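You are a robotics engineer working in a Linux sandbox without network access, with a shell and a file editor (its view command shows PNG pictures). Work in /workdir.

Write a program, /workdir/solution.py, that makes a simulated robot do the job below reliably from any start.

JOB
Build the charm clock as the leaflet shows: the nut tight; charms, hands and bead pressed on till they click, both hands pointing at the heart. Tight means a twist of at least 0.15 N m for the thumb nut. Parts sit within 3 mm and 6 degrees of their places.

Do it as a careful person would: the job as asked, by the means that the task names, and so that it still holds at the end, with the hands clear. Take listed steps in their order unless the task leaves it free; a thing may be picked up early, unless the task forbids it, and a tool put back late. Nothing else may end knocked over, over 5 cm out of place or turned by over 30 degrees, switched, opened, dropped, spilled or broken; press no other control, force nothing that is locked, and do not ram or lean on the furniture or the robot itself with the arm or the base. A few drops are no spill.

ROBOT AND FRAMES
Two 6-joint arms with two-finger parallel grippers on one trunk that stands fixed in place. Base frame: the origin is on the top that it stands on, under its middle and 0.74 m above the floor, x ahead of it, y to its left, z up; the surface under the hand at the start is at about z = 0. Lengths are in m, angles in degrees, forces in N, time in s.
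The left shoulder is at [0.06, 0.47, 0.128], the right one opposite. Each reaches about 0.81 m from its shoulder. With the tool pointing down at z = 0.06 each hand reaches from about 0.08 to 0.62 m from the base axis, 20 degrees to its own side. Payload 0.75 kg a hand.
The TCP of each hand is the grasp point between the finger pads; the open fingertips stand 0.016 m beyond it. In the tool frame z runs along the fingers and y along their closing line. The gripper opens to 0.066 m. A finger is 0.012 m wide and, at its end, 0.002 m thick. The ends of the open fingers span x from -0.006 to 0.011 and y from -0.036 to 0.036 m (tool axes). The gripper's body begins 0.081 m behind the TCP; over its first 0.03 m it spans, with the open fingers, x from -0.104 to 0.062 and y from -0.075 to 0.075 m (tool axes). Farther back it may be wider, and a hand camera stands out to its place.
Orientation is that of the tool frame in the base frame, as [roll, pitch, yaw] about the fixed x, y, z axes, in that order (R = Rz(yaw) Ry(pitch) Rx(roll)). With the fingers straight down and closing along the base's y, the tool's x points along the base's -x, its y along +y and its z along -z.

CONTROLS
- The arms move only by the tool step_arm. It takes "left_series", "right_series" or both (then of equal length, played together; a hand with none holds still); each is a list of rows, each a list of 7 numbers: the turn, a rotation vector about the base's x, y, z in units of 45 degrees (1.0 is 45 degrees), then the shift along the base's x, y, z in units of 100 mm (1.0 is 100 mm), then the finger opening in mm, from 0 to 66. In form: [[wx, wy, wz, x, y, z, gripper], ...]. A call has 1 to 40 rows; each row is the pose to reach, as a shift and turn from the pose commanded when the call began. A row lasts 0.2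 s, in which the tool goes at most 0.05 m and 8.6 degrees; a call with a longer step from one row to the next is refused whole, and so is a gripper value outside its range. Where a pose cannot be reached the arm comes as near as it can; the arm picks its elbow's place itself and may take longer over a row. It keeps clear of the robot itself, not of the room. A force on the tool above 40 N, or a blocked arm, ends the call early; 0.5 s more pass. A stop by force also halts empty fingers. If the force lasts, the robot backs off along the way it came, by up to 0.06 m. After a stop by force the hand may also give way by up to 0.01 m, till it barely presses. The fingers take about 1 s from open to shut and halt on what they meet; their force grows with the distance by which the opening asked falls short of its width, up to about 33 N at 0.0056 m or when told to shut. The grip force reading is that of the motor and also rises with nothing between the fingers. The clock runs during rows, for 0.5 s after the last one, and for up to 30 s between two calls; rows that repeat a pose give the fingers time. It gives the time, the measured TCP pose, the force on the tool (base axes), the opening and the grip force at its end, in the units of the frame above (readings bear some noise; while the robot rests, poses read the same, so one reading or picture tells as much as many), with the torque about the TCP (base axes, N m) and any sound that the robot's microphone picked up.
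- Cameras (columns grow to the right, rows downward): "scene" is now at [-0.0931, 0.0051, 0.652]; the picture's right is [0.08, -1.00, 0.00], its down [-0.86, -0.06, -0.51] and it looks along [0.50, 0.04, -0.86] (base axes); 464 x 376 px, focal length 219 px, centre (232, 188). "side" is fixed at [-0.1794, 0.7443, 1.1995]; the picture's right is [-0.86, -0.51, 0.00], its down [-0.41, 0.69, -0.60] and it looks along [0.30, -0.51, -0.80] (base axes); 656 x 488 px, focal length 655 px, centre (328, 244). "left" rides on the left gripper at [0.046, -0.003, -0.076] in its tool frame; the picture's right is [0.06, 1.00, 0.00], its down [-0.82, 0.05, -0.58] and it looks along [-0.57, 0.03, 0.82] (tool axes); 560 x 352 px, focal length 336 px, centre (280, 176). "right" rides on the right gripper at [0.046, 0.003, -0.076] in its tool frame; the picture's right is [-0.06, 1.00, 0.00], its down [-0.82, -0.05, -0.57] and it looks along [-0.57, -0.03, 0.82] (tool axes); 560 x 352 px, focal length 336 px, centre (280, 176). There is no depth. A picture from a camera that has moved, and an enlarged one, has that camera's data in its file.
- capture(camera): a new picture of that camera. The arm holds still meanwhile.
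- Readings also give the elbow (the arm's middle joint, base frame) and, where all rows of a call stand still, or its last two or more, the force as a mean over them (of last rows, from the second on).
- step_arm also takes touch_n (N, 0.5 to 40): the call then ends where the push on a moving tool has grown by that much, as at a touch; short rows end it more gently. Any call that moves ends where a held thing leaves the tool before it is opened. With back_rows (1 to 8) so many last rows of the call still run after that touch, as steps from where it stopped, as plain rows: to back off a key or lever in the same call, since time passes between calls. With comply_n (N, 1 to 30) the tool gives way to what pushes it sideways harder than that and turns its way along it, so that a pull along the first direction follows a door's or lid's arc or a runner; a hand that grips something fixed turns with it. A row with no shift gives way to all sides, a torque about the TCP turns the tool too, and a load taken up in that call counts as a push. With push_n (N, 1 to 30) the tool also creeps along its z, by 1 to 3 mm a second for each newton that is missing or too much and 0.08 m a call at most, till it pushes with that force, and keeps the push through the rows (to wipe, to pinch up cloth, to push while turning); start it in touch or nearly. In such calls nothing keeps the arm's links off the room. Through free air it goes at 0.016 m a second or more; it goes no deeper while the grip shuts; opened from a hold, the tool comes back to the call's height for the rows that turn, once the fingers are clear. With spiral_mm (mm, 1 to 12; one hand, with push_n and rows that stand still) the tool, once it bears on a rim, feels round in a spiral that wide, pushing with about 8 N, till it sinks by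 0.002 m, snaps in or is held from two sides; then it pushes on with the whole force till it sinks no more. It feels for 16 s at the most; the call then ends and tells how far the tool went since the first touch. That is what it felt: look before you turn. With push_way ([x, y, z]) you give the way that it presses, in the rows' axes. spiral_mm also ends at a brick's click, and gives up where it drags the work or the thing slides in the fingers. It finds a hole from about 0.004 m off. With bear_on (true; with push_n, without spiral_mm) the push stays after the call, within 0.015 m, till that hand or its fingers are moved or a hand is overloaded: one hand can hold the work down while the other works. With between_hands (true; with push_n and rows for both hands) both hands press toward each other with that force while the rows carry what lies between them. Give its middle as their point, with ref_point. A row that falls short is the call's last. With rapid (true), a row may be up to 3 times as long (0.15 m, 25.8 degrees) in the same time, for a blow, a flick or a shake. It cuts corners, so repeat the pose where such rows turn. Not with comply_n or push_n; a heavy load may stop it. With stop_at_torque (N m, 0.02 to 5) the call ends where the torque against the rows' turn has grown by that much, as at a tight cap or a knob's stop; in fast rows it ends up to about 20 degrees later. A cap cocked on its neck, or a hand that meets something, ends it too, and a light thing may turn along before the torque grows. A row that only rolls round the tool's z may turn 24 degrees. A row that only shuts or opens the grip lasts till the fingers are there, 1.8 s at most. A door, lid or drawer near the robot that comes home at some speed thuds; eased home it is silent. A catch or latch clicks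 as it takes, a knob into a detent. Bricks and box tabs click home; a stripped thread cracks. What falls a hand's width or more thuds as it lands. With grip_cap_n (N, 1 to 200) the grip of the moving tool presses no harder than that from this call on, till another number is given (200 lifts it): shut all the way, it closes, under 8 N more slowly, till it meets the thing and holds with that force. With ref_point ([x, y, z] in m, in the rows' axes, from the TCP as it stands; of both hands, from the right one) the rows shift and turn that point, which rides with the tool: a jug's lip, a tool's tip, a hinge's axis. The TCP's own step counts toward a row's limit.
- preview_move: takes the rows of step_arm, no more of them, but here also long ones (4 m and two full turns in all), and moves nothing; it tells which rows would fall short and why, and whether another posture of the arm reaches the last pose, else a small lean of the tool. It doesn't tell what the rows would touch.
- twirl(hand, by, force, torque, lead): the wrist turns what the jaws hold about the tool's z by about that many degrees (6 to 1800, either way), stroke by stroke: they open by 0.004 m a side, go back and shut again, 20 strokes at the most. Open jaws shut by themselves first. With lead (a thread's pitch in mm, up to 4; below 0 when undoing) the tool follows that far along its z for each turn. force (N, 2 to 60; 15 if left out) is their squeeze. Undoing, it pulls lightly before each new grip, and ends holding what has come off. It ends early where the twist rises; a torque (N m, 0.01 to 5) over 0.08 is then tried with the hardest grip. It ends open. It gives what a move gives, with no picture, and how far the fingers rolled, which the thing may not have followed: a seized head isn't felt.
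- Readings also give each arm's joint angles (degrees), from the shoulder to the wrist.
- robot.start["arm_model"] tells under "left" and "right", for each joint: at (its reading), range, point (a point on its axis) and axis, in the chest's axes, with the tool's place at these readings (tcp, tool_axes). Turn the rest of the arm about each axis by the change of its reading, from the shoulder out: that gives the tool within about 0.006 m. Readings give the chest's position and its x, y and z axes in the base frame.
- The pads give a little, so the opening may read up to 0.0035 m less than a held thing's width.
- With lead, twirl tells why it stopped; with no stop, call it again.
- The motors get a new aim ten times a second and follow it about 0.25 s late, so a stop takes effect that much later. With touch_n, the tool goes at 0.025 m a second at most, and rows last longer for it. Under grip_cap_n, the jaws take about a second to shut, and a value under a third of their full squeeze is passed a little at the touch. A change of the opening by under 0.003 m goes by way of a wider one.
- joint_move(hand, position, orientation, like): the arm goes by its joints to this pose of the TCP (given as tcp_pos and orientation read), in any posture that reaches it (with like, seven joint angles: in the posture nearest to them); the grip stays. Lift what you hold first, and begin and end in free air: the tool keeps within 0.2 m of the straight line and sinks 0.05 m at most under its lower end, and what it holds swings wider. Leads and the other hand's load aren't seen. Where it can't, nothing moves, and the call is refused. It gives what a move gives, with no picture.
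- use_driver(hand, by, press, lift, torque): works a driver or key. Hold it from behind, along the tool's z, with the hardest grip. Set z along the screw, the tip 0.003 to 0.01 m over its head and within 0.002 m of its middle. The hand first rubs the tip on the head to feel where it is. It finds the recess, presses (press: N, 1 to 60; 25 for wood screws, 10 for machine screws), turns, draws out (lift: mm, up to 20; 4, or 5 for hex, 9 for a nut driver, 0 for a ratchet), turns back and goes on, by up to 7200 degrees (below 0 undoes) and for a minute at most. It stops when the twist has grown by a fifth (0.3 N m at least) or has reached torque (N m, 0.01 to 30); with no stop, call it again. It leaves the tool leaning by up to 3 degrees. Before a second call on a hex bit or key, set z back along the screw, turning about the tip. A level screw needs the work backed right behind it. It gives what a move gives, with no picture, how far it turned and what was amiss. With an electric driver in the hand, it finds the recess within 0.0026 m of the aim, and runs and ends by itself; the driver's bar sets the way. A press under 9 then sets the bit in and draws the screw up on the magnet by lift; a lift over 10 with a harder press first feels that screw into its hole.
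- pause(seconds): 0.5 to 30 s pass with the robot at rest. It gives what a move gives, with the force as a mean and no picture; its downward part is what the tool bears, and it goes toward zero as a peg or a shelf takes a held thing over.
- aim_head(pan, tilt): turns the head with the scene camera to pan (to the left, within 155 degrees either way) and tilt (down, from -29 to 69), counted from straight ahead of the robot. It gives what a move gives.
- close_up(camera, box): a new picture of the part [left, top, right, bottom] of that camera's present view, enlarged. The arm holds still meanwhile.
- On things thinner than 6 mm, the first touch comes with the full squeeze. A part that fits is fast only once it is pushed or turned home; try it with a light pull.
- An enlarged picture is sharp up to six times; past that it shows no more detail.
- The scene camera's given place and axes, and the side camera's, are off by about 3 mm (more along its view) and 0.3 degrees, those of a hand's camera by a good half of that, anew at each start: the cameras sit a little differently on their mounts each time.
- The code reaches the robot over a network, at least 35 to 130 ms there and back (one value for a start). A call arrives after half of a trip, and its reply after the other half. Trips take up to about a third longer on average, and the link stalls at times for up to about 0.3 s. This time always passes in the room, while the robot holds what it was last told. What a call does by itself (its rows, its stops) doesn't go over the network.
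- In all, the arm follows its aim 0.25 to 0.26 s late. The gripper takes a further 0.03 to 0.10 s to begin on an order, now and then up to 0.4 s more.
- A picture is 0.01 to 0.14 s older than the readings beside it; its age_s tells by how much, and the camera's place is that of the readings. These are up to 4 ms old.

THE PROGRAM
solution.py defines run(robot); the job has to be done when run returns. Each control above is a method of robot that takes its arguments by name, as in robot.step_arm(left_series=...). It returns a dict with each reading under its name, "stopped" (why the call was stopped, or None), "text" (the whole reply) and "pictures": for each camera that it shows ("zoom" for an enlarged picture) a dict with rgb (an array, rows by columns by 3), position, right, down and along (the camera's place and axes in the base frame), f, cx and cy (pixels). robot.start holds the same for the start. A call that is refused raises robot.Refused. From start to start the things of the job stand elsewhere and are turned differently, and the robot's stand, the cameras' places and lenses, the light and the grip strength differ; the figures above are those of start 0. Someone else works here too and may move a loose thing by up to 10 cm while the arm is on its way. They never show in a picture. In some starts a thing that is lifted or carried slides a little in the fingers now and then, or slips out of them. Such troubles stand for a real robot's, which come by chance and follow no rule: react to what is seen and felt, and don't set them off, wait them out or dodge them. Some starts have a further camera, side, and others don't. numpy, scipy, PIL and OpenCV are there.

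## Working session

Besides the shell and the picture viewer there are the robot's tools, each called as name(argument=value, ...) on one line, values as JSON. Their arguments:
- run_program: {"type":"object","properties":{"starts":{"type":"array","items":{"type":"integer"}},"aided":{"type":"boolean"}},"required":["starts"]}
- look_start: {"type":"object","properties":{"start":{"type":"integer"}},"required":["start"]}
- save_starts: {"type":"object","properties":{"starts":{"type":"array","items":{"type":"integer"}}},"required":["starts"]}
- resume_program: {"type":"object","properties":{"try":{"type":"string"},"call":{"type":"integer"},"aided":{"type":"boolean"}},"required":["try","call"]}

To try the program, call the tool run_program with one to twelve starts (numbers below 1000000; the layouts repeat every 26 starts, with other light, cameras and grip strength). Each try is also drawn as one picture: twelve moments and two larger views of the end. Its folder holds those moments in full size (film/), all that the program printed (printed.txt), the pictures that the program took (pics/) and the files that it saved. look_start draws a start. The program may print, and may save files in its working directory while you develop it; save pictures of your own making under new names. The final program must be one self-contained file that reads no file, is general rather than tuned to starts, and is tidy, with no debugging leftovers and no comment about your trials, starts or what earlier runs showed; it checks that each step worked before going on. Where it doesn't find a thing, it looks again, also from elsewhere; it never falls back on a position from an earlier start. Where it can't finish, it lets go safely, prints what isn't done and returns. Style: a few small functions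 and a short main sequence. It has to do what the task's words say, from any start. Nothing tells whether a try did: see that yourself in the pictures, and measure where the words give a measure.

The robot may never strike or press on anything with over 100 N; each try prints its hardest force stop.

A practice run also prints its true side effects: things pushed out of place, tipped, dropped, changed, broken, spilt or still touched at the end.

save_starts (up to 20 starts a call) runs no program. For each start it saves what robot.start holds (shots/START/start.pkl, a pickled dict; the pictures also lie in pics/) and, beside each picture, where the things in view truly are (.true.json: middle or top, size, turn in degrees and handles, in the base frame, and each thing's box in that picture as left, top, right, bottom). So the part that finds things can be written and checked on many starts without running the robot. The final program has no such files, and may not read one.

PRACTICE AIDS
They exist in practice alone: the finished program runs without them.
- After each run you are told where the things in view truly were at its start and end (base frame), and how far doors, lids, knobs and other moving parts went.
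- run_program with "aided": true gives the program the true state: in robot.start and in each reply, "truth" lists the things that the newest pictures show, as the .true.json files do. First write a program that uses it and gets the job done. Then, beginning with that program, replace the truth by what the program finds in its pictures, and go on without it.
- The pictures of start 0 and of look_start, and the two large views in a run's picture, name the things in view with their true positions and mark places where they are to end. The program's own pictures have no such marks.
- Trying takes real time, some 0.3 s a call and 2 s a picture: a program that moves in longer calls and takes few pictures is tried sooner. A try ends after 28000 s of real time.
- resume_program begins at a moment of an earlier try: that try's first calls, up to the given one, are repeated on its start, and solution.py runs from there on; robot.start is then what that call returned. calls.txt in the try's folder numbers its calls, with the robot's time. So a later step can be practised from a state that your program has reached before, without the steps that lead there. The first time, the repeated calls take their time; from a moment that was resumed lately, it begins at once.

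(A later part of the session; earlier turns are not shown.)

```bash
cd /workdir && cat src/f_planning.py src/g_bench.py
```

```text
# ---------------------------------------------------------------- choosing a grip

# For each kind: the headings at which the fingers hold it well, and the outline (mm) that they close on.
ANY, ACROSS_TIPS = range(0, 360, 15), range(0, 360, 36)
ALONG_BLADE = (0, 20, -20, 40, -40, 180, 160, -160, 140, -140)
GRIPS = {"dial": (ANY, disc(18)), "nut": (ANY, disc(11.5)), "bead": (ANY, disc(8)),
         "heart": ((0, 43, 90, 137, 180, 223, 270, 317), HEART), "star": (ACROSS_TIPS, STAR),
         "blue flower": (ACROSS_TIPS, FLOWER), "pink flower": (ACROSS_TIPS, FLOWER),
         "hour hand": (ALONG_BLADE, disc(8)), "minute hand": (ALONG_BLADE, disc(8))}
TILTS = (0, 10, 20, 28, -12, -22, -32)
OVERHANG = {"dial": 0.11, "hour hand": 0.05, "minute hand": 0.07}
HOPELESS, DETOUR = 100.0, 5.0


def sides(kind, heading):
    """Where the fingers meet the part, along their closing line."""
    reach = GRIPS[kind][1] @ polar(MM, heading + 90)
    return reach.min(), reach.max()


def grip_on(kind, heading, tilt):
    """The tool's pose in the part's frame: the pads across its axis, the fingertips 3 mm above its foot."""
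    R = pointing(heading, tilt)
    height = (6 if kind == "dial" else 0) + 3 + 5 * abs(R[2, 0]) - 3 * R[2, 2]
    return pose(R, (height * UP - R @ [2 if kind == "nut" else 3, 0, 12.6]) * MM + R[:, 1] * np.mean(sides(kind, heading)))


def gripper_points(opening):
    """Points on the fingers, the camera and the underside of the gripper's body, in the tool frame."""
    wedges = np.array([finger.rings for finger in fingers(opening)])
    wedges = np.concatenate([wedges, (wedges + np.roll(wedges, 1, 2)) / 2], 2)
    share = np.linspace(0, 1, 13)[:, None, None, None] ** 1.5
    grids = [np.meshgrid(np.linspace(-0.104, 0.062, 12), np.linspace(-0.075, 0.075, 11), -0.081),
             np.meshgrid([0.05, 0.064], np.linspace(-0.025, 0.025, 6), -0.064)]
    return np.vstack([(wedges[:, 0] * share + wedges[:, 1] * (1 - share)).reshape(-1, 3),
                      *(np.stack(grid, -1).reshape(-1, 3) for grid in grids)])


def posts(kind, T):
    """Upright cylinders (x, y, radius, top) that enclose a part."""
    _, radius, height, _ = LOOKS[kind]
    found = [[*T[:2, 3], (15 if radius in range(11, 15) and kind != "nut" else radius) * MM, T[2, 3] + height * MM]]
    if "hand" in kind:
        found += [[*carry(T, [x, 0, 0])[:2], 6 * MM, T[2, 3] + 2.5 * MM]
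                  for x in np.arange(0.014, MODELS[kind][0].rings[..., 0].max(), 0.008)]
    return found


def room(points, obstacles, leaflet):
    """The least distance from the points to the posts and to the leaflet."""
    beside = norm(points[:, None, :2] - obstacles[:, :2], axis=-1) - obstacles[:, 2]
    least = np.maximum(beside, points[:, None, 2] - obstacles[:, 3]).min()
    if leaflet is not None:
        x, y, z = carry(inv(leaflet), points).T
        least = min(least, np.maximum((z * LEAN - x) * 0.87, np.abs(y) - 0.215).min() - 0.008)
    return least


def strain(arm, T):
    """How near a pose takes the arm to the ends of its reach and of its wrist's range."""
    wrist = arm.leaned(T, -1)[:3, 2] * -0.2 + T[:3, 3] - arm.shoulder
    span = norm(wrist + 0.025 * UP)
    if span > 0.604 or norm(wrist[:2]) < 0.06:
        return HOPELESS + 100 * span
    along = wrist / norm(wrist)
    across = UP - along * along[2]
    forearm = wrist / 2 - across / norm(across) * np.sqrt(0.305 ** 2 - wrist @ wrist / 4)
    bend = np.degrees(np.arccos(forearm @ T[:3, 2] / norm(forearm)))
    hinge = np.cross(forearm, T[:3, 2])
    roll = max(abs(bearing([hinge @ T[:3, 1], hinge @ T[:3, 0]])), abs(arm.roll(T)))
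    if bend > 120 or roll > 166:
        return HOPELESS
    return sum(max(0, excess) ** 2 for excess in ((span - 0.55) / 0.018, (roll - 130) / 25, (bend - 105) / 10))


def awkwardness(arm, T, points, obstacles, leaflet):
    cost = strain(arm, T)
    if cost >= HOPELESS:
        return cost
    spare = room(carry(T, points), obstacles, leaflet)
    cost += 3 * sum(norm(shift[:2]) < 0.03 and norm(turned) < 15 for shift, turned in (gap(T, M) for M in arm.mishaps))
    return cost + (max(0, 9 * MM - spare) / (3 * MM)) ** 2 + (spare < 0) * 20 + (spare < -4 * MM) * HOPELESS


@dataclass
class Plan:
    cost: float
    arm: Arm
    kind: str
    part: np.ndarray
    goal: np.ndarray
    grip: np.ndarray
    spin: float

    @property
    def width(self):
        return np.ptp(sides(self.kind, heading_of(self.grip)))


def plans(arm, kind, part, goal, obstacles, leaflet):
    """The ways of taking the part to its goal with that arm; spin is a turn of the part that doesn't show."""
    headings, width = GRIPS[kind][0], np.ptp(sides(kind, GRIPS[kind][0][0]))
    spins = np.arange(0, 360, LOOKS[kind][3] or 15)
    wide, narrow = gripper_points(width + 14 * MM), gripper_points(width + 5 * MM)
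    at_part, at_goal = (np.array([p for p in obstacles if norm(p[:2] - T[:2, 3]) > 6 * MM or p[3] < T[2, 3] + MM] + [[9, 9, 0, 0]])
                        for T in (part, goal))
    for tilt in TILTS:
        putting = functools.cache(lambda h: awkwardness(arm, goal @ grip_on(kind, h, tilt), narrow, at_goal, leaflet))
        for heading in headings:
            grip = grip_on(kind, heading, tilt)
            taking = awkwardness(arm, part @ grip, wide, at_part, leaflet)
            if taking < HOPELESS:
                for spin in spins:
                    turning = abs(arm.roll(goal @ level(0, 0, 0, spin) @ grip) - arm.roll(part @ grip)) / 300
                    cost = taking + putting((heading + spin) % 360) + turning + (tilt / (14 if tilt > 0 else 10)) ** 2
                    yield Plan(cost, arm, kind, part, goal, grip, spin)


# ---------------------------------------------------------------- what is known about the table

@dataclass(eq=False)
class Step:
    name: str
    kind: str
    place: np.ndarray


# The leaflet's steps in their order: each part and its place on the clock.
CHARMS = [("heart", 12), ("star", 3), ("star", 6), ("star", 9),
          *(("blue flower", hour) for hour in (1, 4, 7, 10)), *(("pink flower", hour) for hour in (2, 5, 8, 11))]
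STEPS = [*(Step(kind, kind, level(0, 0, z * MM)) for kind, z in (("dial", 24), ("nut", 40))),
         *(Step(f"{kind} at {hour}", kind, hour_place(hour, 30 * MM)) for kind, hour in CHARMS),
         *(Step(kind, kind, level(0, 0, z * MM)) for kind, z in (("hour hand", 49), ("minute hand", 58), ("bead", 67)))]
TILES = [(0.47, 0.45), (0.47, 0.0), (0.47, -0.45), (0.14, 0.34), (0.14, 0.0), (0.14, -0.34)]


class Bench:
    """The robot's arms and head, the clock with the steps done so far, and the loose parts."""

    def __init__(self, robot):
        self.link = Link(robot)
        self.head, self.arms = Head(self.link), [Arm(self.link, side) for side in ("right", "left")]
        self.clock, self.leaflet, self.table = None, None, None
        self.done, self.nut_started, self.strokes, self.loose, self.trued = [], False, 0, {}, set()

    @property
    def left_to_do(self):
        return [step for step in STEPS if step not in self.done]

    def clock_model(self):
        return [SHELL, NOTCH_PIN, *SPINDLE, *(solid.at(step.place) for step in self.done for solid in MODELS[step.kind])]

    def obstacles(self):
        found = [[*self.clock[:2, 3], radius * MM, top * MM] for radius, top in ((100, 26), (18, 40), (8, 76))]
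        found += [[*(self.clock @ hour_place(hour, 0))[:2, 3], 3 * MM, 33 * MM] for hour in range(12)]
        things = [(step.kind, self.clock @ step.place) for step in self.done[1:]]
        things += [(kind, T) for kind, poses in self.loose.items() for T in poses]
        return np.array(found + [post for kind, T in things for post in posts(kind, T)])

    def nearest_arm(self, T):
        return min(self.arms, key=lambda arm: arm.distance(T))

    def route(self, arm, goal):
        """The way up, across and down to goal, clear of the clock, the leaflet, the robot's trunk and the arm's own foot."""
        start, ends = arm.tool, []
        overhang = OVERHANG.get(arm.load and arm.load.kind, 0)
        line = np.linspace(start[:2, 3], goal[:2, 3], 30)
        passing = 0 if self.clock is None else norm(line - self.clock[:2, 3], axis=1).min() - overhang
        height = 0.2 * overhang + (0.11 if passing < 0.055 else 0.078 if passing < 0.14 or not arm.load else 0.06)
        for T in (start, goal):
            over = nudged(T, max(height - T[2, 3], 0) * UP)
            out = nudged(over, (T[:3, 3] - arm.shoulder) * [1, 1, 0] * max(0.22 / arm.distance(T) - 1, 0))
            x = max(out[0, 3], 0.15)
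            if self.leaflet is not None:
                x = min(x, out[0, 3] - carry(inv(self.leaflet), out[:3, 3])[0] - 0.06 - overhang)
            stops = [T, over, out, nudged(out, (x - out[0, 3], 0, 0))]
            ends.append([stop for last, stop in zip(stops, stops[1:]) if norm(gap(stop, last)[0]) > 5 * MM])
        return [*ends[0], *ends[1][::-1], goal]

    def travel(self, arm, goal, opening=None):
        if not arm.move(*self.route(arm, goal), opening=opening, step=0.025 if arm.load else 0.04):
            raise Trouble(f"the {arm.load.kind} slipped out" if arm.load and arm.width < 8 * MM else "the arm was stopped")

    def park(self, *arms):
        for arm in arms or self.arms:
            if norm(gap(arm.home, arm.tool)[0]) > 0.04:
                self.travel(arm, arm.home)

    def hover(self, arm, point, height):
        """Takes the hand camera over that point, or as near as the arm reaches."""
        toward = point[:2] - arm.shoulder[:2]
        point = arm.shoulder[:2] + toward * min(1 - 0.05 / norm(toward), 0.54 / norm(toward))
        self.travel(arm, pose(pointing(bearing(toward), 10), (*point, height)), opening=0.066)
        return arm.look()

    def use(self, arm):
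        """Clears the way for that arm; before its first work it learns its lean from the clock."""
        self.park(*(other for other in self.arms if other is not arm))
        if arm.side not in self.trued and self.done:
            self.see_clock(arm, self.hover(arm, self.clock[:3, 3], 0.16), 0.03)
            self.trued.add(arm.side)

    def see_clock(self, arm, view, reach):
        """Fits the clock in a hand camera's view. Since it stands level, any slant is the arm's lean."""
        T, share = match_clock(view, self.clock_model(), self.clock, reach)
        if share < 0.7:
            T, share = match_clock(view, self.clock_model(), self.clock, 0.03)
        if share < 0.6 or tilt_of(T) > 10 or abs(T[2, 3]) > 0.025:
            raise Trouble("the clock is not where it was")
        before = arm.tool
        arm.lean = arm.lean + turn([0, 0, -arm.azimuth(before)]) @ righting(T)
        self.clock = arm.tool @ inv(before) @ T

    def follow_clock(self, view):
        """Small corrections from close by, where the fingers hide most of the pegs."""
        T, share = fit([view], self.clock_model(), self.clock, 0.002, [0.002, 0.002, 0.001, 0.1, 0.1, 0.2])
        if share > 0.6:
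            self.clock = level(*T[:3, 3], yaw_of(T))

    def find_big(self, kind, z=0.0):
        """The case or the dial, by the head camera."""
        fitted = [solid.at(inv(STEPS[0].place) @ step.place) for step in self.done[2:] for solid in MODELS[step.kind]]
        for pan in (0, 30, -30):
            whole = self.head.aim(pan)
            whole.blockers = [(LEAFLET, self.leaflet)] * (self.leaflet is not None)
            for T in round_patches(whole, kind, z, 3):
                view = self.head.look(T[:3, 3], 0.31)
                T, share = find_dial(view, T, fitted) if kind == "dial" else find_case(view, T)
                if share > 0.7:
                    return T
        raise Trouble(f"the {kind} was not found")

    def find_clock(self):
        self.park()
        if self.leaflet is None:
            self.leaflet = find_leaflet(self.head.aim())
        T = self.find_big("dial", 0.024) if self.done else self.find_big("case")
        self.clock, self.loose = level(*T[:2, 3], 0, yaw_of(T)), {}

    def table_views(self):
        """Ever more pictures in which a loose part may show, each with the height at which it would lie."""
        clock = [(solid, self.clock) for solid in self.clock_model()] + [(LEAFLET, self.leaflet)] * (self.leaflet is not None)
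        on_clock = [pair for pair in clock if pair[0].middle[2] > 0.031]
        for pan in (0, 35, -35):
            whole = self.head.aim(pan)
            self.table = self.table if pan else whole
            points = [turn([0, 0, pan]) @ (x, y, 0) for x, y in TILES]
            yield [(self.head.look(point, 0.37 + 0.38 * x, clock), 0.0) for point, (x, _) in zip(points, TILES)]
            if not pan:
                yield [(self.head.look(self.clock[:3, 3], 0.26, on_clock), 0.03)]
        for arm in self.arms:
            for x, y in ((0.25, 0.3), (0.45, 0.3), (0.45, 0.05), (0.22, 0.05)):
                view = self.hover(arm, np.array([x, y * np.sign(arm.shoulder[1])]), 0.2)
                view.blockers += clock
                yield [(view, 0.0)]
            self.park(arm)

    def survey(self, needed):
        """Looks for all the loose parts, and goes on looking until there is one of the needed kind."""
        self.park()
        wanted = collections.Counter(step.kind for step in self.left_to_do if step.kind != "nut" or not self.nut_started)
        wanted -= collections.Counter(arm.load.kind for arm in self.arms if arm.load)
        self.loose = {kind: [] for kind in wanted}
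        for views in self.table_views():
            missing = [kind for kind in wanted if len(self.loose[kind]) < wanted[kind]]
            found = [(score, kind, T, z) for kind in missing for view, z in views for T, score in spot(view, kind, z)]
            for score, kind, T, z in sorted(found, key=lambda f: -f[0]):
                taken = any(norm(T[:2, 3] - other[:2, 3]) < 0.014 for poses in self.loose.values() for other in poses)
                if taken or len(self.loose[kind]) == wanted[kind]:
                    continue
                if len(views) > 1 and (score < 0.66 or "hand" in kind):
                    T, score = identify(self.head.look(T[:3, 3], 0.2), kind, T)
                if score > 0.6:
                    self.loose[kind].append(level(*T[:2, 3], z, yaw_of(T)))
            if needed is None or self.loose[needed]:
                return
        raise Trouble(f"no loose {needed} was found")

    def free_spot(self, kind, arms, near):
        """A bare place on the table where these arms work with ease."""
        radius, obstacles = max(0.04, OVERHANG.get(kind, 0) + 0.005), self.obstacles()
        patch = np.vstack([np.c_[disc(r, 60), np.zeros(60)] for r in np.arange(0, radius, 0.004)])

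        def cost(T):
            colours = sample(self.table.rgb, self.table.project(carry(T, patch))[None])[0]
            usual = np.median(colours, 0)
            clutter = norm(colours - usual, axis=1).max() / norm(usual)
            crowded = room(carry(T, patch), obstacles, self.leaflet) < 0.01 or norm(T[:2, 3] - self.clock[:2, 3]) < 0.165
            reach = sum(max(0, abs(arm.distance(T) - 0.4) - 0.1) ** 2 for arm in arms) / 0.06 ** 2
            return (clutter / 0.15) ** 2 + HOPELESS * crowded + reach + 3 * norm(T[:2, 3] - near[:2, 3])

        return min((level(x, y) for x in np.arange(0.15, 0.46, 0.025) for y in np.arange(-0.4, 0.41, 0.025)), key=cost)
```

```bash
cd /workdir && cat src/h_steps.py src/i_main.py
```

```text
# ---------------------------------------------------------------- taking and putting

def sight(view, kind, T, reach, depth=3 * MM):
    """The pose of a part that lies still within reach of T, and about that depth above or below it."""
    model, period = MODELS[kind], LOOKS[kind][3]
    if kind == "dial":
        T, _ = max((slide(view, model, nudged(T, degrees=a * UP), reach) for a in (-6, -3, 0, 3, 6)), key=lambda f: f[1])
        T, share = fit([view], model, T, 0.005, [0.02, 0.02, 0.02, 5, 5, 5])
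    else:
        yaws = range(0, period if period and reach > 0.01 else 1, 12)
        starts = sorted((slide(view, model, T @ level(0, 0, 0, wrap(a, period or 1)), reach) for a in yaws), key=lambda f: -f[1])
        T, share = max((fit([view], model, pose(S[:3, :3], view.on_level(view.project(S[:3, 3]), T[2, 3])), 0.003,
                            [0.01, 0.01, depth, 1, 1, 10 if period else 0.01]) for S, _ in starts[:3]), key=lambda f: f[1])
        share *= resemblance(view, kind, T, strict=False) > 0.5
    if share < 0.55:
        raise Trouble(f"the {kind} is not where it was")
    return T


def get_around(arm, plan, T):
    """Lowers the open fingers around the part at T, correcting by the camera. Gives the part's pose."""
    arm.settle(nudged(T @ plan.grip, 0.015 * UP), within=2 * MM, above=5 * MM, below=8 * MM, tries=2)
    depth = 3 * MM
    for attempt in range(6):
        ground = min(carry(arm.tool, finger.rings[1])[:, 2].min() for finger in fingers(arm.width)) - T[2, 3]
        if arm.push > 4.5 and 0 < ground < 10 * MM and plan.kind != "dial":
            T, depth = nudged(T, ground * UP), 0.1 * MM
        T = sight(arm.look(), plan.kind, T, 0.005, depth)
        shift, turned = gap(T @ plan.grip, arm.tool)
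        front, side, _ = np.abs(shift * [1, 1, 0] @ arm.tool[:3, :3]) / MM
        if front < 1.5 + attempt / 4 and side < 2 and -shift[2] / MM < 1.5 + attempt / 2 and norm(turned) < 4 and arm.push < 8:
            return T
        if arm.push > 4.5:
            arm.rise(0.018)
        arm.settle(T @ plan.grip)
    raise Trouble(f"the fingers did not get around the {plan.kind}")


def pick_up(bench, plan):
    """Takes the part as planned; or, if it lies turned another way, notes that and leaves it. Tells which."""
    arm, kind, grasp = plan.arm, plan.kind, plan.part @ plan.grip
    bench.use(arm)
    bench.travel(arm, nudged(grasp, 0.036 * UP + 0.006 * grasp[:3, 0] * [1, 1, 0]), opening=plan.width + 14 * MM)
    T = sight(arm.look(), kind, plan.part, 0.022)
    if norm(gap(T, plan.part)[1]) > 15:
        plan.part[:] = level(*T[:2, 3], plan.part[2, 3], yaw_of(T))
        return False
    T = get_around(arm, plan, T)
    held = inv(arm.tool) @ T
    arm.grip(0)
    if not -5 * MM < arm.width - plan.width < 2 * MM:
        raise Trouble(f"the {kind} is not between the fingers")
    arm.load = plan
    arm.held = arm.taken = nudged(held, (0, inv(plan.grip)[1, 3] - held[1, 3], 0))
    bench.loose[kind] = [T for T in bench.loose[kind] if T is not plan.part]
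    return True


def see_held(arm, view):
    """Finds where the part now sits between the fingers."""
    kind, taken = arm.load.kind, arm.tool @ arm.taken
    if arm.width < 8 * MM:
        raise Trouble(f"the {kind} slipped out")
    model, spin = MODELS[kind], bool(LOOKS[kind][3])
    found = [fit([view], model, arm.tool @ arm.held, 0.0015, [0.002, 0.002, 0.0005, 0.7, 0.7, 0.01 + 5 * spin], taken)]
    if found[0][1] < 0.7:
        pads = arm.tool @ level(3 * MM, 0, 12.6 * MM)
        starts = [slide(view, model, pads @ pose(turn([0, pivot, 0])) @ inv(pads) @ taken @ level(0, 0, 0, yaw), 0.006)
                  for pivot in range(-80, 81, 20) for yaw in (0, -18, 18, 36, -36)[:1 + 4 * spin]]
        found += [fit([view], model, T, 0.002, [0.003, 0.003, 0.003, 8, 8, 0.01 + 8 * spin])
                  for T, _ in sorted(starts, key=lambda f: -f[1])[:5]]
        found += [fit([view], model, slide(view, model, taken, 0.006)[0], 0.002, [0.003, 0.003, 0.001, 0.7, 0.7, 0.01 + 8 * spin])]
    T, share = max(found, key=lambda f: f[1] - min(tilt_of(inv(taken) @ f[0]) / 50, 0.25))
    if share > 0.5:
        arm.held = inv(arm.tool) @ T
    if share <= 0.5 or norm(gap(T, taken)[1]) > 15:
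        raise Trouble(f"the {kind} has turned between the fingers")
    view.blockers += [(solid, T) for solid in model]
    view.mask = None


def lower(arm, T, force):
    """Lowers the held part toward T until it clicks or bears with that force."""
    for _ in range(25):
        shift, turned = gap(arm.holding_at(T), arm.tool)
        step = np.r_[shift[:2] * 0.6 * (arm.push < 6), -3.5 * MM]
        if not arm.move(nudged(arm.tool, step)) or arm.push > force or shift[2] > 4 * MM:
            return


def line_up(bench, arm, place):
    """Takes the held part to just above the tip of its peg or of the spindle."""
    tip = 6 * MM if norm(place[:2, 3]) > 0.01 else 74 * MM - place[2, 3]
    bench.travel(arm, arm.holding_at(bench.clock @ place, max(tip + 0.03, 0.05)))
    view, clicks = arm.look(), bench.link.clicks
    see_held(arm, view)
    bench.see_clock(arm, view, 0.012)
    for attempt in range(4):
        arm.settle(arm.holding_at(bench.clock @ place, tip + 5 * MM), above=3 * MM, below=4 * MM)
        if bench.link.clicks != clicks:
            return
        view = arm.look()
        see_held(arm, view)
        bench.follow_clock(view)
        shift, turned = gap(bench.clock @ place, arm.tool @ arm.held)
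        if -shift[2] < tip + 11 * MM and norm(shift[:2]) < 1.8 * MM and norm(turned) < 3:
            return


def set_down(bench, arm, T):
    kind = arm.load.kind
    bench.travel(arm, arm.holding_at(T, 0.02))
    lower(arm, T, 5)
    bench.loose.setdefault(kind, []).append(level(*(arm.tool @ arm.held)[:2, 3], T[2, 3], yaw_of(T)))
    arm.let_go()


def reachable(bench, arm, T, room):
    """Whether the arm gets down to T, with that much room toward the robot's own body."""
    body = min((arm.shoulder, np.zeros(3)), key=lambda point: norm(point[:2] - T[:2, 3]))
    inward = (body - T[:3, 3]) * [1, 1, 0]
    return arm.can_reach(*bench.route(arm, nudged(T, 0.036 * UP)), nudged(T, room * (inward / norm(inward) - 0.5 * UP)))


def all_plans(bench, kind, parts, goal):
    obstacles = bench.obstacles()
    return sorted((plan for part in parts for arm in bench.arms for plan in plans(arm, kind, part, goal, obstacles, bench.leaflet)
                   if plan.cost < HOPELESS), key=lambda plan: plan.cost)


def first_feasible(bench, candidates, room):
    known = {}
    for plan in candidates:
        arm, ends = plan.arm, (plan.part @ plan.grip, plan.goal @ level(0, 0, 0, plan.spin) @ plan.grip)
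        keys = [(arm.side, *T.round(4).flat) for T in ends]
        for key, T in zip(keys, ends):
            if key not in known and all(known.get(other, True) for other in keys):
                bench.park(*(other for other in bench.arms if other is not arm))
                known[key] = reachable(bench, arm, T, room)
        if all(known.get(key) for key in keys):
            return plan


def relay_plan(bench, kind, goal, room):
    """The first leg of a way by a free spot, where the part is gripped anew. Its cost is that of both legs."""
    part = min(bench.loose[kind], key=lambda T: norm(T[:2, 3] - goal[:2, 3]))
    spot, candidates = bench.free_spot(kind, [bench.nearest_arm(T) for T in (part, goal)], goal), []
    for yaw in range(0, LOOKS[kind][3] or 1, 45):
        stop = spot @ level(0, 0, 0, yaw)
        for onward in all_plans(bench, kind, [stop], goal)[:1]:
            candidates += [replace(plan, cost=plan.cost + onward.cost + DETOUR) for plan in all_plans(bench, kind, [part], stop)]
    return first_feasible(bench, sorted(candidates, key=lambda plan: plan.cost), room)


def best_plan(bench, kind, goal):
    for room in (10 * MM, 2 * MM):
        found = [first_feasible(bench, all_plans(bench, kind, bench.loose[kind], goal), room)]
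        if kind != "dial" and (found[0] is None or found[0].cost > 2 * DETOUR):
            found.append(relay_plan(bench, kind, goal, room))
        if any(found):
            return min(filter(None, found), key=lambda plan: plan.cost)
    raise Trouble(f"the {kind} is out of reach")


def fetch(bench, kind, goal):
    """Picks up a part of that kind, with a grip that also suits its goal. Gives the arm."""
    if not bench.loose.get(kind):
        bench.survey(kind)
    for _ in range(4):
        plan = best_plan(bench, kind, goal)
        if pick_up(bench, plan):
            if plan.goal is goal:
                return plan.arm
            set_down(bench, plan.arm, plan.goal @ level(0, 0, 0, plan.spin))
    raise Trouble(f"no good grip on the {kind} was found")


# ---------------------------------------------------------------- the steps

def watch_dial(bench, arm):
    """Finds where the dial sits between the fingers, by the head camera."""
    body = prism("", box(-104, 66, -78, 78), [(-200, 1), (-60, 1)], spacing=50)
    T = arm.tool @ arm.held
    view = bench.head.look(T[:3, 3], 0.3, [(solid, arm.tool) for solid in (body, *fingers(arm.width))])
    arm.held = inv(arm.tool) @ sight(view, "dial", T, 0.015)


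def pin_shows(bench, dial):
    """Whether the case's pin stands in the dial's notch."""
    pin, *beside = (carry(dial, np.c_[polar(np.arange(93, 98) * MM, a), np.full(5, 7 * MM)]) for a in (0, 6, -6))
    view = bench.head.look(pin[2], 0.1)
    return min(contrast(view, "brass", pin, side).mean() for side in beside) > 0.2


def seat_dial(bench, step):
    bench.loose = {"dial": [bench.find_big("dial", 0.004)]}
    origin, seat = bench.loose["dial"][0], bench.clock @ step.place
    arm = fetch(bench, "dial", seat)
    bench.travel(arm, arm.holding_at(seat, 0.075))
    for height, within in ((0.057, 3 * MM), (0.056, 1.0 * MM), (0.014, 1.5 * MM)):
        for attempt in range(4):
            watch_dial(bench, arm)
            shift, turned = gap(seat, arm.tool @ arm.held)
            if norm(shift[:2]) < within and norm(turned) < 0.8 and -shift[2] < height + 4 * MM:
                break
            arm.settle(arm.holding_at(seat, height), within=0.7 * MM, above=2 * MM, slant=0.5)
    lower(arm, seat, 10)
    arm.unload()
    nearest = bench.nearest_arm(seat)
    if nearest.distance(seat) > 0.56:
        toward = (nearest.shoulder - seat[:3, 3]) * [1, 1, 0] / nearest.distance(seat)
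        arm.move(nudged(arm.tool, toward * min(nearest.distance(seat) - 0.55, 0.04)), step=0.008)
    arm.let_go()
    bench.park()
    dial = bench.find_big("dial", 0.024)
    bench.clock = level(*dial[:2, 3], 0, yaw_of(dial))
    if not pin_shows(bench, dial):
        bench.loose = {"dial": [dial]}
        set_down(bench, fetch(bench, "dial", origin), origin)
        raise Trouble("the notch missed the pin")


def start_nut(bench, step):
    arm = fetch(bench, step.kind, bench.clock @ step.place)
    place = step.place @ level(0, 0, 0, arm.load.spin)
    line_up(bench, arm, place)
    lower(arm, bench.clock @ place, 7)
    if gap(bench.clock @ place, arm.tool @ arm.held)[0][2] < -14 * MM:
        raise Trouble("the nut did not go down the spindle")
    arm.let_go()
    bench.nut_started = True


def round_nut(bench, arm):
    """Sets the open fingers round the nut, on its axis and clear of the dial's boss, with the wrist wound back."""
    lowest, highest = 42.5 * MM, max(51.5 - bench.strokes, 47) * MM
    arm.twirl(arm.roll(arm.tool) - 162)
    for attempt in range(8):
        bench.see_clock(arm, arm.look(), 0.01)
        goal = pose(pointing(arm.azimuth(arm.tool) + 162), carry(bench.clock, (highest + 15.6 * MM) * UP)) @ level(-MM, 0)
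        shift, turned = gap(goal, arm.tool)
        if norm(shift[:2]) < (2 + attempt / 5) * MM and 0 < shift[2] < highest - lowest and norm(turned[:2]) < 1.5:
            return
        arm.settle(nudged(goal, -2 * MM * UP), within=1.5 * MM, above=2 * MM, below=highest - lowest - 2 * MM, slant=1.0)
    raise Trouble("the fingers did not get round the nut")


def bear_down(arm):
    """Presses the clock to the table, so that it does not turn along. Tells how far the command sank."""
    for depth in (6, 9, 12, 15):
        arm.move(nudged(arm.tool, -(6 if depth == 6 else 3) * MM * UP))
        if arm.push > 9:
            break
    return depth * MM


def stroke(arm):
    """Turns the gripped nut as far as the wrist goes or the nut lets it, and opens. Tells the twist that it took."""
    depth, twist = bear_down(arm), 0.0
    if not arm.twirl(324, stop_at_torque=0.1):
        depth = bear_down(arm)
        for _ in range(5):
            if twist < 0.32 and arm.roll(arm.tool) > -166:
                arm.twirl(5)
                twist = max(twist, arm.twist)
    arm.move(nudged(arm.tool, 6 * MM * UP))
    arm.move(nudged(arm.tool, (depth - 3 * MM) * UP), opening=0.046)
    return twist


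def fasten_nut(bench, step):
    """Runs the nut down its thread, stroke by stroke, until the twist is well over 0.15 N m."""
    if not bench.nut_started:
        start_nut(bench, step)
    arm = min(bench.arms, key=lambda arm: max(arm.distance(bench.clock), 0.53) + 0.001 * (arm.tool[2, 3] > 0.2))
    bench.use(arm)
    above = nudged(bench.clock @ pose(pointing(0)), 0.095 * UP)
    bench.travel(arm, pose(pointing(arm.azimuth(above) + arm.roll(arm.tool)), above[:3, 3]), opening=0.046)
    for _ in range(12):
        round_nut(bench, arm)
        arm.grip(0)
        bench.strokes += 1
        if not 0.018 < arm.width < 0.026:
            raise Trouble("the nut is not between the fingers")
        if stroke(arm) >= 0.24:
            return arm.rise(0.04)
    raise Trouble("the nut did not get tight")


def check_aim(bench, arm, step):
    """Looks whether a hand that has clicked on points at the heart. If not, it is eased off again."""
    model = MODELS[step.kind]
    arm.release()
    view = arm.look()
    view.blockers += [(solid, arm.tool @ arm.held) for solid in model]
    bench.see_clock(arm, view, 0.008)
    view, place = arm.look(), bench.clock @ step.place
    T, _ = max((slide(view, model, place @ level(0, 0, 0, a), 0.001) for a in range(-20, 21, 4)), key=lambda f: f[1])
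    T, share = fit([view], model, T, 0.002, [0.001, 0.001, 0.0002, 0.1, 0.1, 5])
    off = yaw_of(inv(place) @ T)
    if abs(off) > 5 and share > 0.6:
        arm.grip(0)
        for _ in range(5):
            if not arm.move(place @ level(0, 0, 0, -9 * np.sign(off)) @ inv(place) @ arm.tool):
                break
        raise Trouble(f"the {step.kind} was {off:.0f} degrees off the heart")


def press_fit(bench, step):
    """Presses a charm, a hand or the bead on until it clicks."""
    arm, clicks = fetch(bench, step.kind, bench.clock @ step.place), bench.link.clicks
    place = step.place @ level(0, 0, 0, arm.load.spin)
    for _ in range(3):
        line_up(bench, arm, place)
        if bench.link.clicks == clicks:
            lower(arm, bench.clock @ place, 7)
        if bench.link.clicks == clicks:
            arm.feel_in()
        if bench.link.clicks > clicks:
            if "hand" in step.kind:
                check_aim(bench, arm, step)
            return arm.let_go()
        arm.unload()
    raise Trouble(f"the {step.name} did not click")


# ---------------------------------------------------------------- the whole job

def likeness_in_place(bench):
    """How well each part that was pressed on shows in its place, by the head camera."""
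    view, scores = bench.head.look(bench.clock[:3, 3] + 0.03 * UP, 0.24), {}
    for step in bench.done[2:]:
        view.blockers = [(solid, bench.clock @ other.place) for other in bench.done
                         if other.place[2, 3] > step.place[2, 3] for solid in MODELS[other.kind]]
        view.mask = None
        scores[step] = resemblance(view, step.kind, slide(view, MODELS[step.kind], bench.clock @ step.place, 0.002)[0])
    return scores


def recount(bench):
    """Brings the steps done into line with the clicks and pops that were heard."""
    popped = len(bench.done[2:]) - bench.link.clicks
    if popped < 0:
        bench.done += bench.left_to_do[:1]
    if popped > 0:
        scores = likeness_in_place(bench)
        bench.done = [step for step in bench.done if step not in sorted(scores, key=scores.get)[:popped]]


def look_in_place(bench, step):
    """Notes whether the step's part already lies on its peg or on the spindle."""
    place = bench.clock @ step.place
    view = bench.head.look(place[:3, 3], 0.14)
    if step.kind == "nut":
        T = slide(view, MODELS["nut"], nudged(place, 4 * MM * UP), 0.004)[0]
        bench.nut_started = resemblance(view, "nut", T, strict=False) > 0.5
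    elif step.kind != "dial":
        T, score = identify(view, step.kind, place)
        if score > 0.55:
            bench.loose[step.kind] = [level(*place[:3, 3], yaw_of(T))]


def put_aside(bench, arm):
    """Lays the held part on a bare place."""
    if arm.load.kind == "dial":
        return set_down(bench, arm, arm.load.part)
    bench.survey(None)
    spot = bench.free_spot(arm.load.kind, [arm], arm.load.part)
    set_down(bench, arm, min((spot @ level(0, 0, 0, yaw) for yaw in range(0, 360, 30)),
                             key=lambda T: strain(arm, arm.holding_at(T)) + abs(arm.roll(arm.holding_at(T))) / 300))


def take_stock(bench):
    """Frees the hands, finds the clock anew and sees how far the job has got."""
    for arm in bench.arms:
        arm.unload()
        if not arm.opening and (arm.load is None or arm.width < 8 * MM):
            arm.let_go()
    bench.find_clock()
    recount(bench)
    for arm in bench.arms:
        if arm.load:
            put_aside(bench, arm)
    bench.park()
    if bench.left_to_do:
        look_in_place(bench, bench.left_to_do[0])


def build(bench):
    """Works through the leaflet; after a trouble it takes stock and tries again."""
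    troubles, unsure = collections.Counter(), True
    while bench.left_to_do or unsure:
        step = (bench.left_to_do or STEPS[-1:])[0]
        try:
            if unsure:
                take_stock(bench)
                unsure = False
                continue
            {"dial": seat_dial, "nut": fasten_nut}.get(step.kind, press_fit)(bench, step)
            bench.done.append(step)
            unsure = step.kind in ("nut", "bead") or len(bench.done[2:]) > bench.link.clicks
        except Trouble as trouble:
            print(f"{step.name}: {trouble}")
            troubles[step] += 1
            if troubles[step] == 8:
                return
            for arm in bench.arms:
                arm.mishaps.append(arm.tool)
            unsure = True


def withdraw(bench):
    """Puts back what is still in the fingers and takes the hands clear."""
    for arm in bench.arms:
        with contextlib.suppress(Trouble):
            if arm.load:
                set_down(bench, arm, arm.load.part)
        with contextlib.suppress(Trouble):
            if not arm.opening:
                arm.let_go()
            bench.park(arm)


def run(robot):
    bench = Bench(robot)
    with contextlib.suppress(Trouble):
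        bench.park()
        for arm in bench.arms:
            arm.find_fingers()
    build(bench)
    withdraw(bench)
    left = [step.name for step in bench.left_to_do]
    print("Not done: " + ", ".join(left) if left else "The clock is built.")
```

```bash
cd /workdir && cat dev/rig.py && cat use.sh && cat dev/pops.py dev/sum.py dev/tr.py dev/ed.py dev/t6.py dev/full.py; ls dev runs | head -100; nproc
```

```text
"""dev harness: logging, overlays, checkpoints"""
import sys,pickle,os,time,traceback,functools
import numpy as np, cv2
import clock as C
from base import Log
from an import overlay
np.set_printoptions(precision=1, suppress=True, linewidth=200, floatmode='fixed')
R=None; T0=time.time(); fits=[]; OUT=None
def say(*a): print(f'[{R.n}|{R.last["t"]:.0f}s]',*a,file=OUT)
def P(T): return f'{T[:3,3]*1000} y{C.yaw_of(T):.1f} t{C.tilt_of(T):.1f}'
def flush():
    global fits
    if fits:
        v=fits[-1][0]; last={}
        for w,S,T,sh,n,pose in fits:
            if w is v: last[S[0].colour+str(len(S)>3)]=(S,v.pose@np.linalg.inv(pose)@T,sh,n)
        keep=v.blockers,v.mask; v.blockers=[b for b in v.blockers][:4]; v.mask=None
        im=overlay(v,[(S,T,(255,0,0) if len(S)>3 else (0,255,0)) for S,T,sh,n in last.values()],k=1.5)
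        v.blockers,v.mask=keep
        cv2.putText(im,f'{fits[-1][4]} '+' '.join(f'{x[2]:.2f}' for x in last.values()),(4,20),0,0.7,(255,0,255),2)
        os.makedirs('ov',exist_ok=True); cv2.imwrite(f'ov/{fits[-1][4]:04d}.jpg',im[...,::-1])
    fits=[]
def hook(obj,name,after=None,before=None):
    f=getattr(obj,name)
    @functools.wraps(f)
    def g(*a,**k):
        if before: before(*a,**k)
        try: r=f(*a,**k)
        except C.Trouble as e:
            say('!!',name,e); raise
        if after: after(r,*a,**k)
        return r
    setattr(obj,name,g)
def setup(robot):
    global R,OUT
    R=Log(robot); OUT=open('out.txt','w',buffering=1)
    def onfit(r,views,S,*a,**k):
        if fits and fits[-1][0] is not views[0]: flush()
        if R.log and R.log[-1][1] in('capture','close_up'): fits.append((views[0],S,r[0],r[1],R.n,views[0].pose.copy()))
    hook(C,'fit',onfit)
    st={}
    def bmove(arm,*g,**k): st['a']=arm.tool
    def onmove(r,arm,*g,**k):
        n=arm.link.now; s,t=C.gap(g[-1],st['a']); s2,t2=C.gap(arm.tool,st['a'])
        ex=' '.join(str(n.get(k)) for k in ('heard','stopped',arm.side+' hand out of reach, approached as far as the arm can') if n.get(k))
        say(f'   {arm.side[0]} cmd{s*1000}{np.linalg.norm(t):.0f}° got{s2*1000} z{arm.tool[2,3]*1000:.1f} F{np.array(n[arm.side+"_wrist_force"])} Tz{arm.twist:.2f} w{arm.width*1000:.1f}',ex)
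    hook(C.Arm,'move',onmove,bmove)
    hook(C.Arm,'twirl',lambda r,arm,a,**k:say(f'   twirl {a:.0f} roll {arm.roll(arm.tool):.1f} z{arm.tool[2,3]*1000:.1f} Fz{arm.push:.1f} Tz{arm.twist:.2f} w{arm.width*1000:.1f}','' if r else 'STOP',arm.link.now.get('heard') or ''))
    hook(C.Arm,'can_reach',lambda r,arm,*g:r or say('  preview',arm.side,g[-1][:3,3]*1000,f"{C.heading_of(g[-1]):.0f}",R.log[-1][3]['text'][25:110]))
    hook(C,'sight',lambda r,v,kind,T,*a:say(' sight',kind,P(r),'d',C.gap(r,T)[0]*1000,f'share {fits[-1][3]:.2f}' if fits else ''))
    def bh(arm,*a): st['h']=arm.held
    hook(C,'see_held',lambda r,arm,v:say(' held',arm.load.kind,arm.held[:3,3]*1000,'d',C.gap(arm.held,st['h'])[0]*1000,C.gap(arm.held,st['h'])[1],f'share {fits[-1][3]:.2f}' if fits else '','SLID'*int(np.linalg.norm(C.gap(arm.held,st['h'])[0])>0.0025 or np.linalg.norm(C.gap(arm.held,st['h'])[1])>6)),bh)
    def bc(b,*a,**k): st['c']=b.clock
    hook(C.Bench,'see_clock',lambda r,b,arm,*a,**k:say(' clock',P(b.clock),'d',C.gap(b.clock,st['c'])[0]*1000,'lean',arm.lean,f'share {fits[-1][3]:.2f}' if fits else ''),bc)
    hook(C.Bench,'follow_clock',lambda r,b,*a,**k:say(' follow',P(b.clock),'d',C.gap(b.clock,st['c'])[0]*1000,f'share {fits[-1][3]:.2f}' if fits else ''),bc)
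    hook(C.Bench,'find_clock',lambda r,b:say('find_clock',P(b.clock),'leaflet',None if b.leaflet is None else P(b.leaflet)))
    hook(C.Bench,'survey',lambda r,b,*a,**k:say('survey',{k:[(T[:2,3]*1000).round().astype(int).tolist() for T in v] for k,v in b.loose.items()}))
    hook(C.Arm,'find_fingers',lambda r,a:say('mount',a.side,a.mount_error*1000,f'share {fits[-1][3]:.2f}'))
    hook(C,'pick_up',None,lambda b,p:say(f'PICK {p.kind} {p.arm.side} cost {p.cost:.1f} at {P(p.part)} heading {C.heading_of(p.part@p.grip):.0f} tilt {np.degrees(np.arcsin(p.grip[2,0])):.0f} spin {p.spin}'))
    def bl(arm,T,*a,**k): say(' lower from',C.gap(arm.holding_at(T),arm.tool)[0]*1000,C.gap(arm.holding_at(T),arm.tool)[1])
    hook(C,'lower',lambda r,arm,T,*a,**k:say(' lowered to',C.gap(arm.holding_at(T),arm.tool)[0]*1000,C.gap(arm.holding_at(T),arm.tool)[1],f'F{arm.push:.0f}'),bl)
    hook(C,'set_down',None,lambda b,arm,T:say('SET_DOWN',arm.load.kind,P(T)))
    hook(C,'pin_shows',lambda r,b,T:say('pin_shows',r,P(T)))
    hook(C,'stroke',lambda r,arm:say(f'stroke twist {r:.2f}'))
    hook(C,'take_stock',None,lambda b:say('TAKE_STOCK clicks',b.link.clicks,'done',len(b.done)))
    def pre(b,step): say('STEP',step.name,f'real {time.time()-T0:.0f}s'); checkpoint(b,f'c{R.n}',quiet=True)
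    for n in ('seat_dial','fasten_nut','press_fit'): hook(C,n,lambda r,b,step:say('DONE',step.name),pre)
    hook(C.Link,'call',lambda r,l,c,**k:(r.get('stopped') or r.get('heard') not in(None,'snap')) and c=='step_arm' and 'spiral_mm' not in k and 'torque grew' not in str(r.get('stopped')) and say('EVENT',r.get('heard'),r.get('stopped')))
    seen=set()
    def tr(r,l,c,**k):
        for t in r.get('truth') or []:
            key=(t['name'],*np.round(np.array(t['centre'])*100),t['tilt']//10)
            if c=='close_up' and t['tilt']>12 and key not in seen and not any(a.load for a in st['b'].arms): seen.add(key); say('TILTED',t['name'],t['centre'],t['tilt'])
    hook(C.Link,'call',tr)
    hook(C.Bench,'park',None,lambda b,*a:st.__setitem__('b',b))
    def dump(view,model,near,reach):
        os.makedirs('mc',exist_ok=True)
        pickle.dump(dict(rgb=(view.rgb*255).round().astype(np.uint8),pose=view.pose,f=view.f,centre=view.centre,blockers=[(s.rings,s.convex,T) for s,T in view.blockers],done=[C.STEPS.index(s) for s in st['b'].done],near=near,reach=reach),open(f'mc/{R.n:04d}.pkl','wb'))
    hook(C,'match_clock',lambda r,*a:r[1]<0.85 and (say(f' match {r[1]:.2f}'),dump(*a)))
    return R
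def checkpoint(b,name,quiet=False):
    r=b.link.robot; b.link.robot=None; keep=b.link.now,b.done
    b.link.now={k:v for k,v in b.link.now.items() if k!='pictures'}; b.done=[C.STEPS.index(s) for s in b.done]
    views=[v for v in (b.table,getattr(b.head,'whole',None),*(getattr(a,'seen',None) for a in b.arms)) if v is not None]
    store=[(v,v.rgb,v.maps,v.mask) for v in views]
    for v in views: v.maps={}; v.mask=None; v.rgb=v.rgb.astype(np.float16) if v is b.table else None
    os.makedirs('ck',exist_ok=True); pickle.dump(b,open(f'ck/{name}.pkl','wb')); b.link.robot=r; b.link.now,b.done=keep
    for v,*x in store[::-1]: v.rgb,v.maps,v.mask=x
    if not quiet: say('CHECKPOINT',name,'call',R.n,f'real {time.time()-T0:.0f}s')
def restore(path):
    b=pickle.load(open(path,'rb')); b.link.robot=R; b.done=[C.STEPS[i] for i in b.done]
    if b.table is not None: b.table.rgb=b.table.rgb.astype(np.float32)
    b.link.call('pause',seconds=0.5); return b
def truth(cam,*names,near=None):
    for t in R.capture(camera=cam).get('truth',[]):
        if t['name'] in names or near is not None and np.linalg.norm(np.array(t['centre'][:2])-near[:2])<0.015: say('  TRUTH',t['name'],np.array(t['centre'])*1000,t['yaw'],t['tilt'])
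def guarded(f):
    def run(robot):
        setup(robot)
        try: f(R)
        except Exception: traceback.print_exc(file=OUT); traceback.print_exc(limit=-2,file=sys.stdout)
        flush(); R.save(); say(f'END real {time.time()-T0:.0f}s')
    return run
_setup=setup
def setup(robot):
    r=_setup(robot)
    hook(C.Arm,'feel_in',lambda r,arm:say('SPIRAL',arm.link.now.get('heard'),str(arm.link.now.get('stopped'))[30:90]))
    def rel(r,arm): say(' release',f'roll {arm.roll(arm.tool):.1f}')
    hook(C.Arm,'release',rel)
    def aimed(r,b,arm,step):
        v,S,T=fits[-1][:3]; say('AIMED',step.kind,f'{C.yaw_of(C.inv(b.clock)@T):.1f} share {fits[-1][3]:.2f}')
    hook(C,'check_aim',aimed)
    hook(C,'look_in_place',lambda r,b,step:step.kind!='dial' and (b.nut_started if step.kind=='nut' else len(b.loose.get(step.kind,[]))==1) and say('INPLACE?',step.name))
    return r
#!/bin/bash
echo "import sys; sys.path.insert(0,'/workdir/dev')" > /workdir/solution.py; cat /workdir/dev/$1.py >> /workdir/solution.py; date
import sys,glob,pickle,re,numpy as np
np.set_printoptions(precision=1,suppress=True,linewidth=200)
n=0;ok=[]
for a in sys.argv[1:]:
  for d in sorted(glob.glob(f'/workdir/runs/{a}*')):
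    try: L=pickle.load(open(d+'/log.pkl','rb'))
    except Exception: continue
    O=open(d+'/out.txt').read().split('\n')
    picks=[(int(re.match(r'\[(\d+)',l).group(1)),l) for l in O if '] PICK' in l]
    M=[e for e in L if e[1]=='step_arm']
    for i,e in enumerate(M):
        h=str(e[3].get('heard'))
        if 'snap' in h:
            n+=1; s='left' if 'left_series' in e[2] else 'right'
            nxt=[(k,x) for k,x in enumerate(M[i:i+4]) if 'pop' in str(x[3].get('heard'))]
            p=[l for c,l in picks if c<e[0]][-1]
            if nxt:
                k,x=nxt[0]; row=x[2].get(s+'_series',[[0]*7])[-1]
                print(d[-3:],e[0],re.sub(r'.*PICK | cost.*\]| y\S+ t\S+| spin.*','',p),'F',np.array(e[3][s+'_wrist_force']),'gf',e[3][s+'_grasp_force'],'| +',k,x[3].get('heard'),'dz',round(row[5]*100),'open',round(row[6]))
print(n,'snaps')
"""summary of runs: python3 dev/sum.py 027 028 ..."""
import sys,glob,re
for a in sys.argv[1:]:
  for d in sorted(glob.glob(f'/workdir/runs/{a}*')):
    try: L=open(d+'/out.txt').read().split('\n')
    except Exception: continue
    print('=====',d.split('/')[-1],'done',sum('] DONE' in l for l in L),'lowers',sum('lower from' in l for l in L),'relay/aside',sum('SET_DOWN' in l for l in L),L[-2][:60])
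    seen=None
    for l in L:
        if re.search(r'SPIRAL|AIMED|EVENT|TILTED|SLID|Traceback|Error|!! (press_fit|seat_dial|fasten_nut|take_stock)|pin_shows False',l) or 'out of reach, ' in l and 0: print('  ',l[:170])
"""truth of one thing over the run: python3 dev/tr.py DIR NAME [first last]"""
import sys,pickle,numpy as np
L=pickle.load(open(f'/workdir/runs/{sys.argv[1]}/log.pkl','rb')); last=None
a,b=(int(x) for x in sys.argv[3:5]) if len(sys.argv)>3 else (0,1e9)
for e in L:
    for t in e[3].get('truth') or []:
        if t['name']==sys.argv[2] and a<=e[0]<=b:
            k=np.r_[np.array(t['centre'])*1000,t['yaw'],t['tilt']]
            if last is None or np.abs(k-last).max()>8: print(e[0],k.round().astype(int).tolist(),end='; '); last=k
print()
def sub(p,a,b,n=1):
    p='/workdir/'+p; s=open(p).read(); assert a in s,(p,a); assert n==0 or s.count(a)==n,(p,a,s.count(a)); open(p,'w').write(s.replace(a,b))
def span(p,a,b,new):
    p='/workdir/'+p; s=open(p).read(); i=s.index(a); j=s.index(b,i) if b else len(s); open(p,'w').write(s[:i]+new+s[j:])
from rig import *
import rig
@guarded
def run(robot):
    C.STEPS[2:14]=[]
    f=C.line_up; off={'hour hand':9,'minute hand':-9}; g=C.check_aim
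    C.line_up=lambda b,arm,place:f(b,arm,place@C.level(0,0,0,off.get(arm.load.kind,0)))
    def aim(b,arm,step):
        off.pop(step.kind,0); g(b,arm,step)
    C.check_aim=aim
    C.run(robot)
from rig import *
@guarded
def run(robot):
    C.run(robot)
dev:
__pycache__
an.py
an2.py
base.py
build.py
calib.py
clock.py
e1.py
e10.py
e11.py
e2.py
e3.py
e4.py
e5.py
e6.py
e7.py
e8.py
e9.py
ed.py
final.py
full.py
layout.py
pops.py
rig.py
sum.py
t1.py
t2.py
t3.py
t4.py
t5.py
t6.py
t7.py
top.py
tr.py

runs:
002_start1
004_start0
005_start0
006_start0
007_start0
008_start0
009_start0
010_start0
011_start0
012_start0
013_start0
014_start0
015_start0
016_start27
016_start33
016_start44
017_start53
017_start54
017_start55
017_start57
017_start60
017_start61
017_start64
017_start66
017_start72
017_start75
018_start0
018_start55
019_start0
020_start0
021_start0
022_start55
023_start1
024_start55
025_start55
026_start55
027_start104
027_start112
027_start122
027_start55
028_start130
028_start131
028_start133
028_start135
028_start136
028_start140
029_start1
030_start1
031_start133
032_start133
032_start136
032_start140
033_start133
033_start136
033_start140
034_start104
034_start55
035_start104
035_start133
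036_start157
036_start158
036_start160
036_start163
2
```

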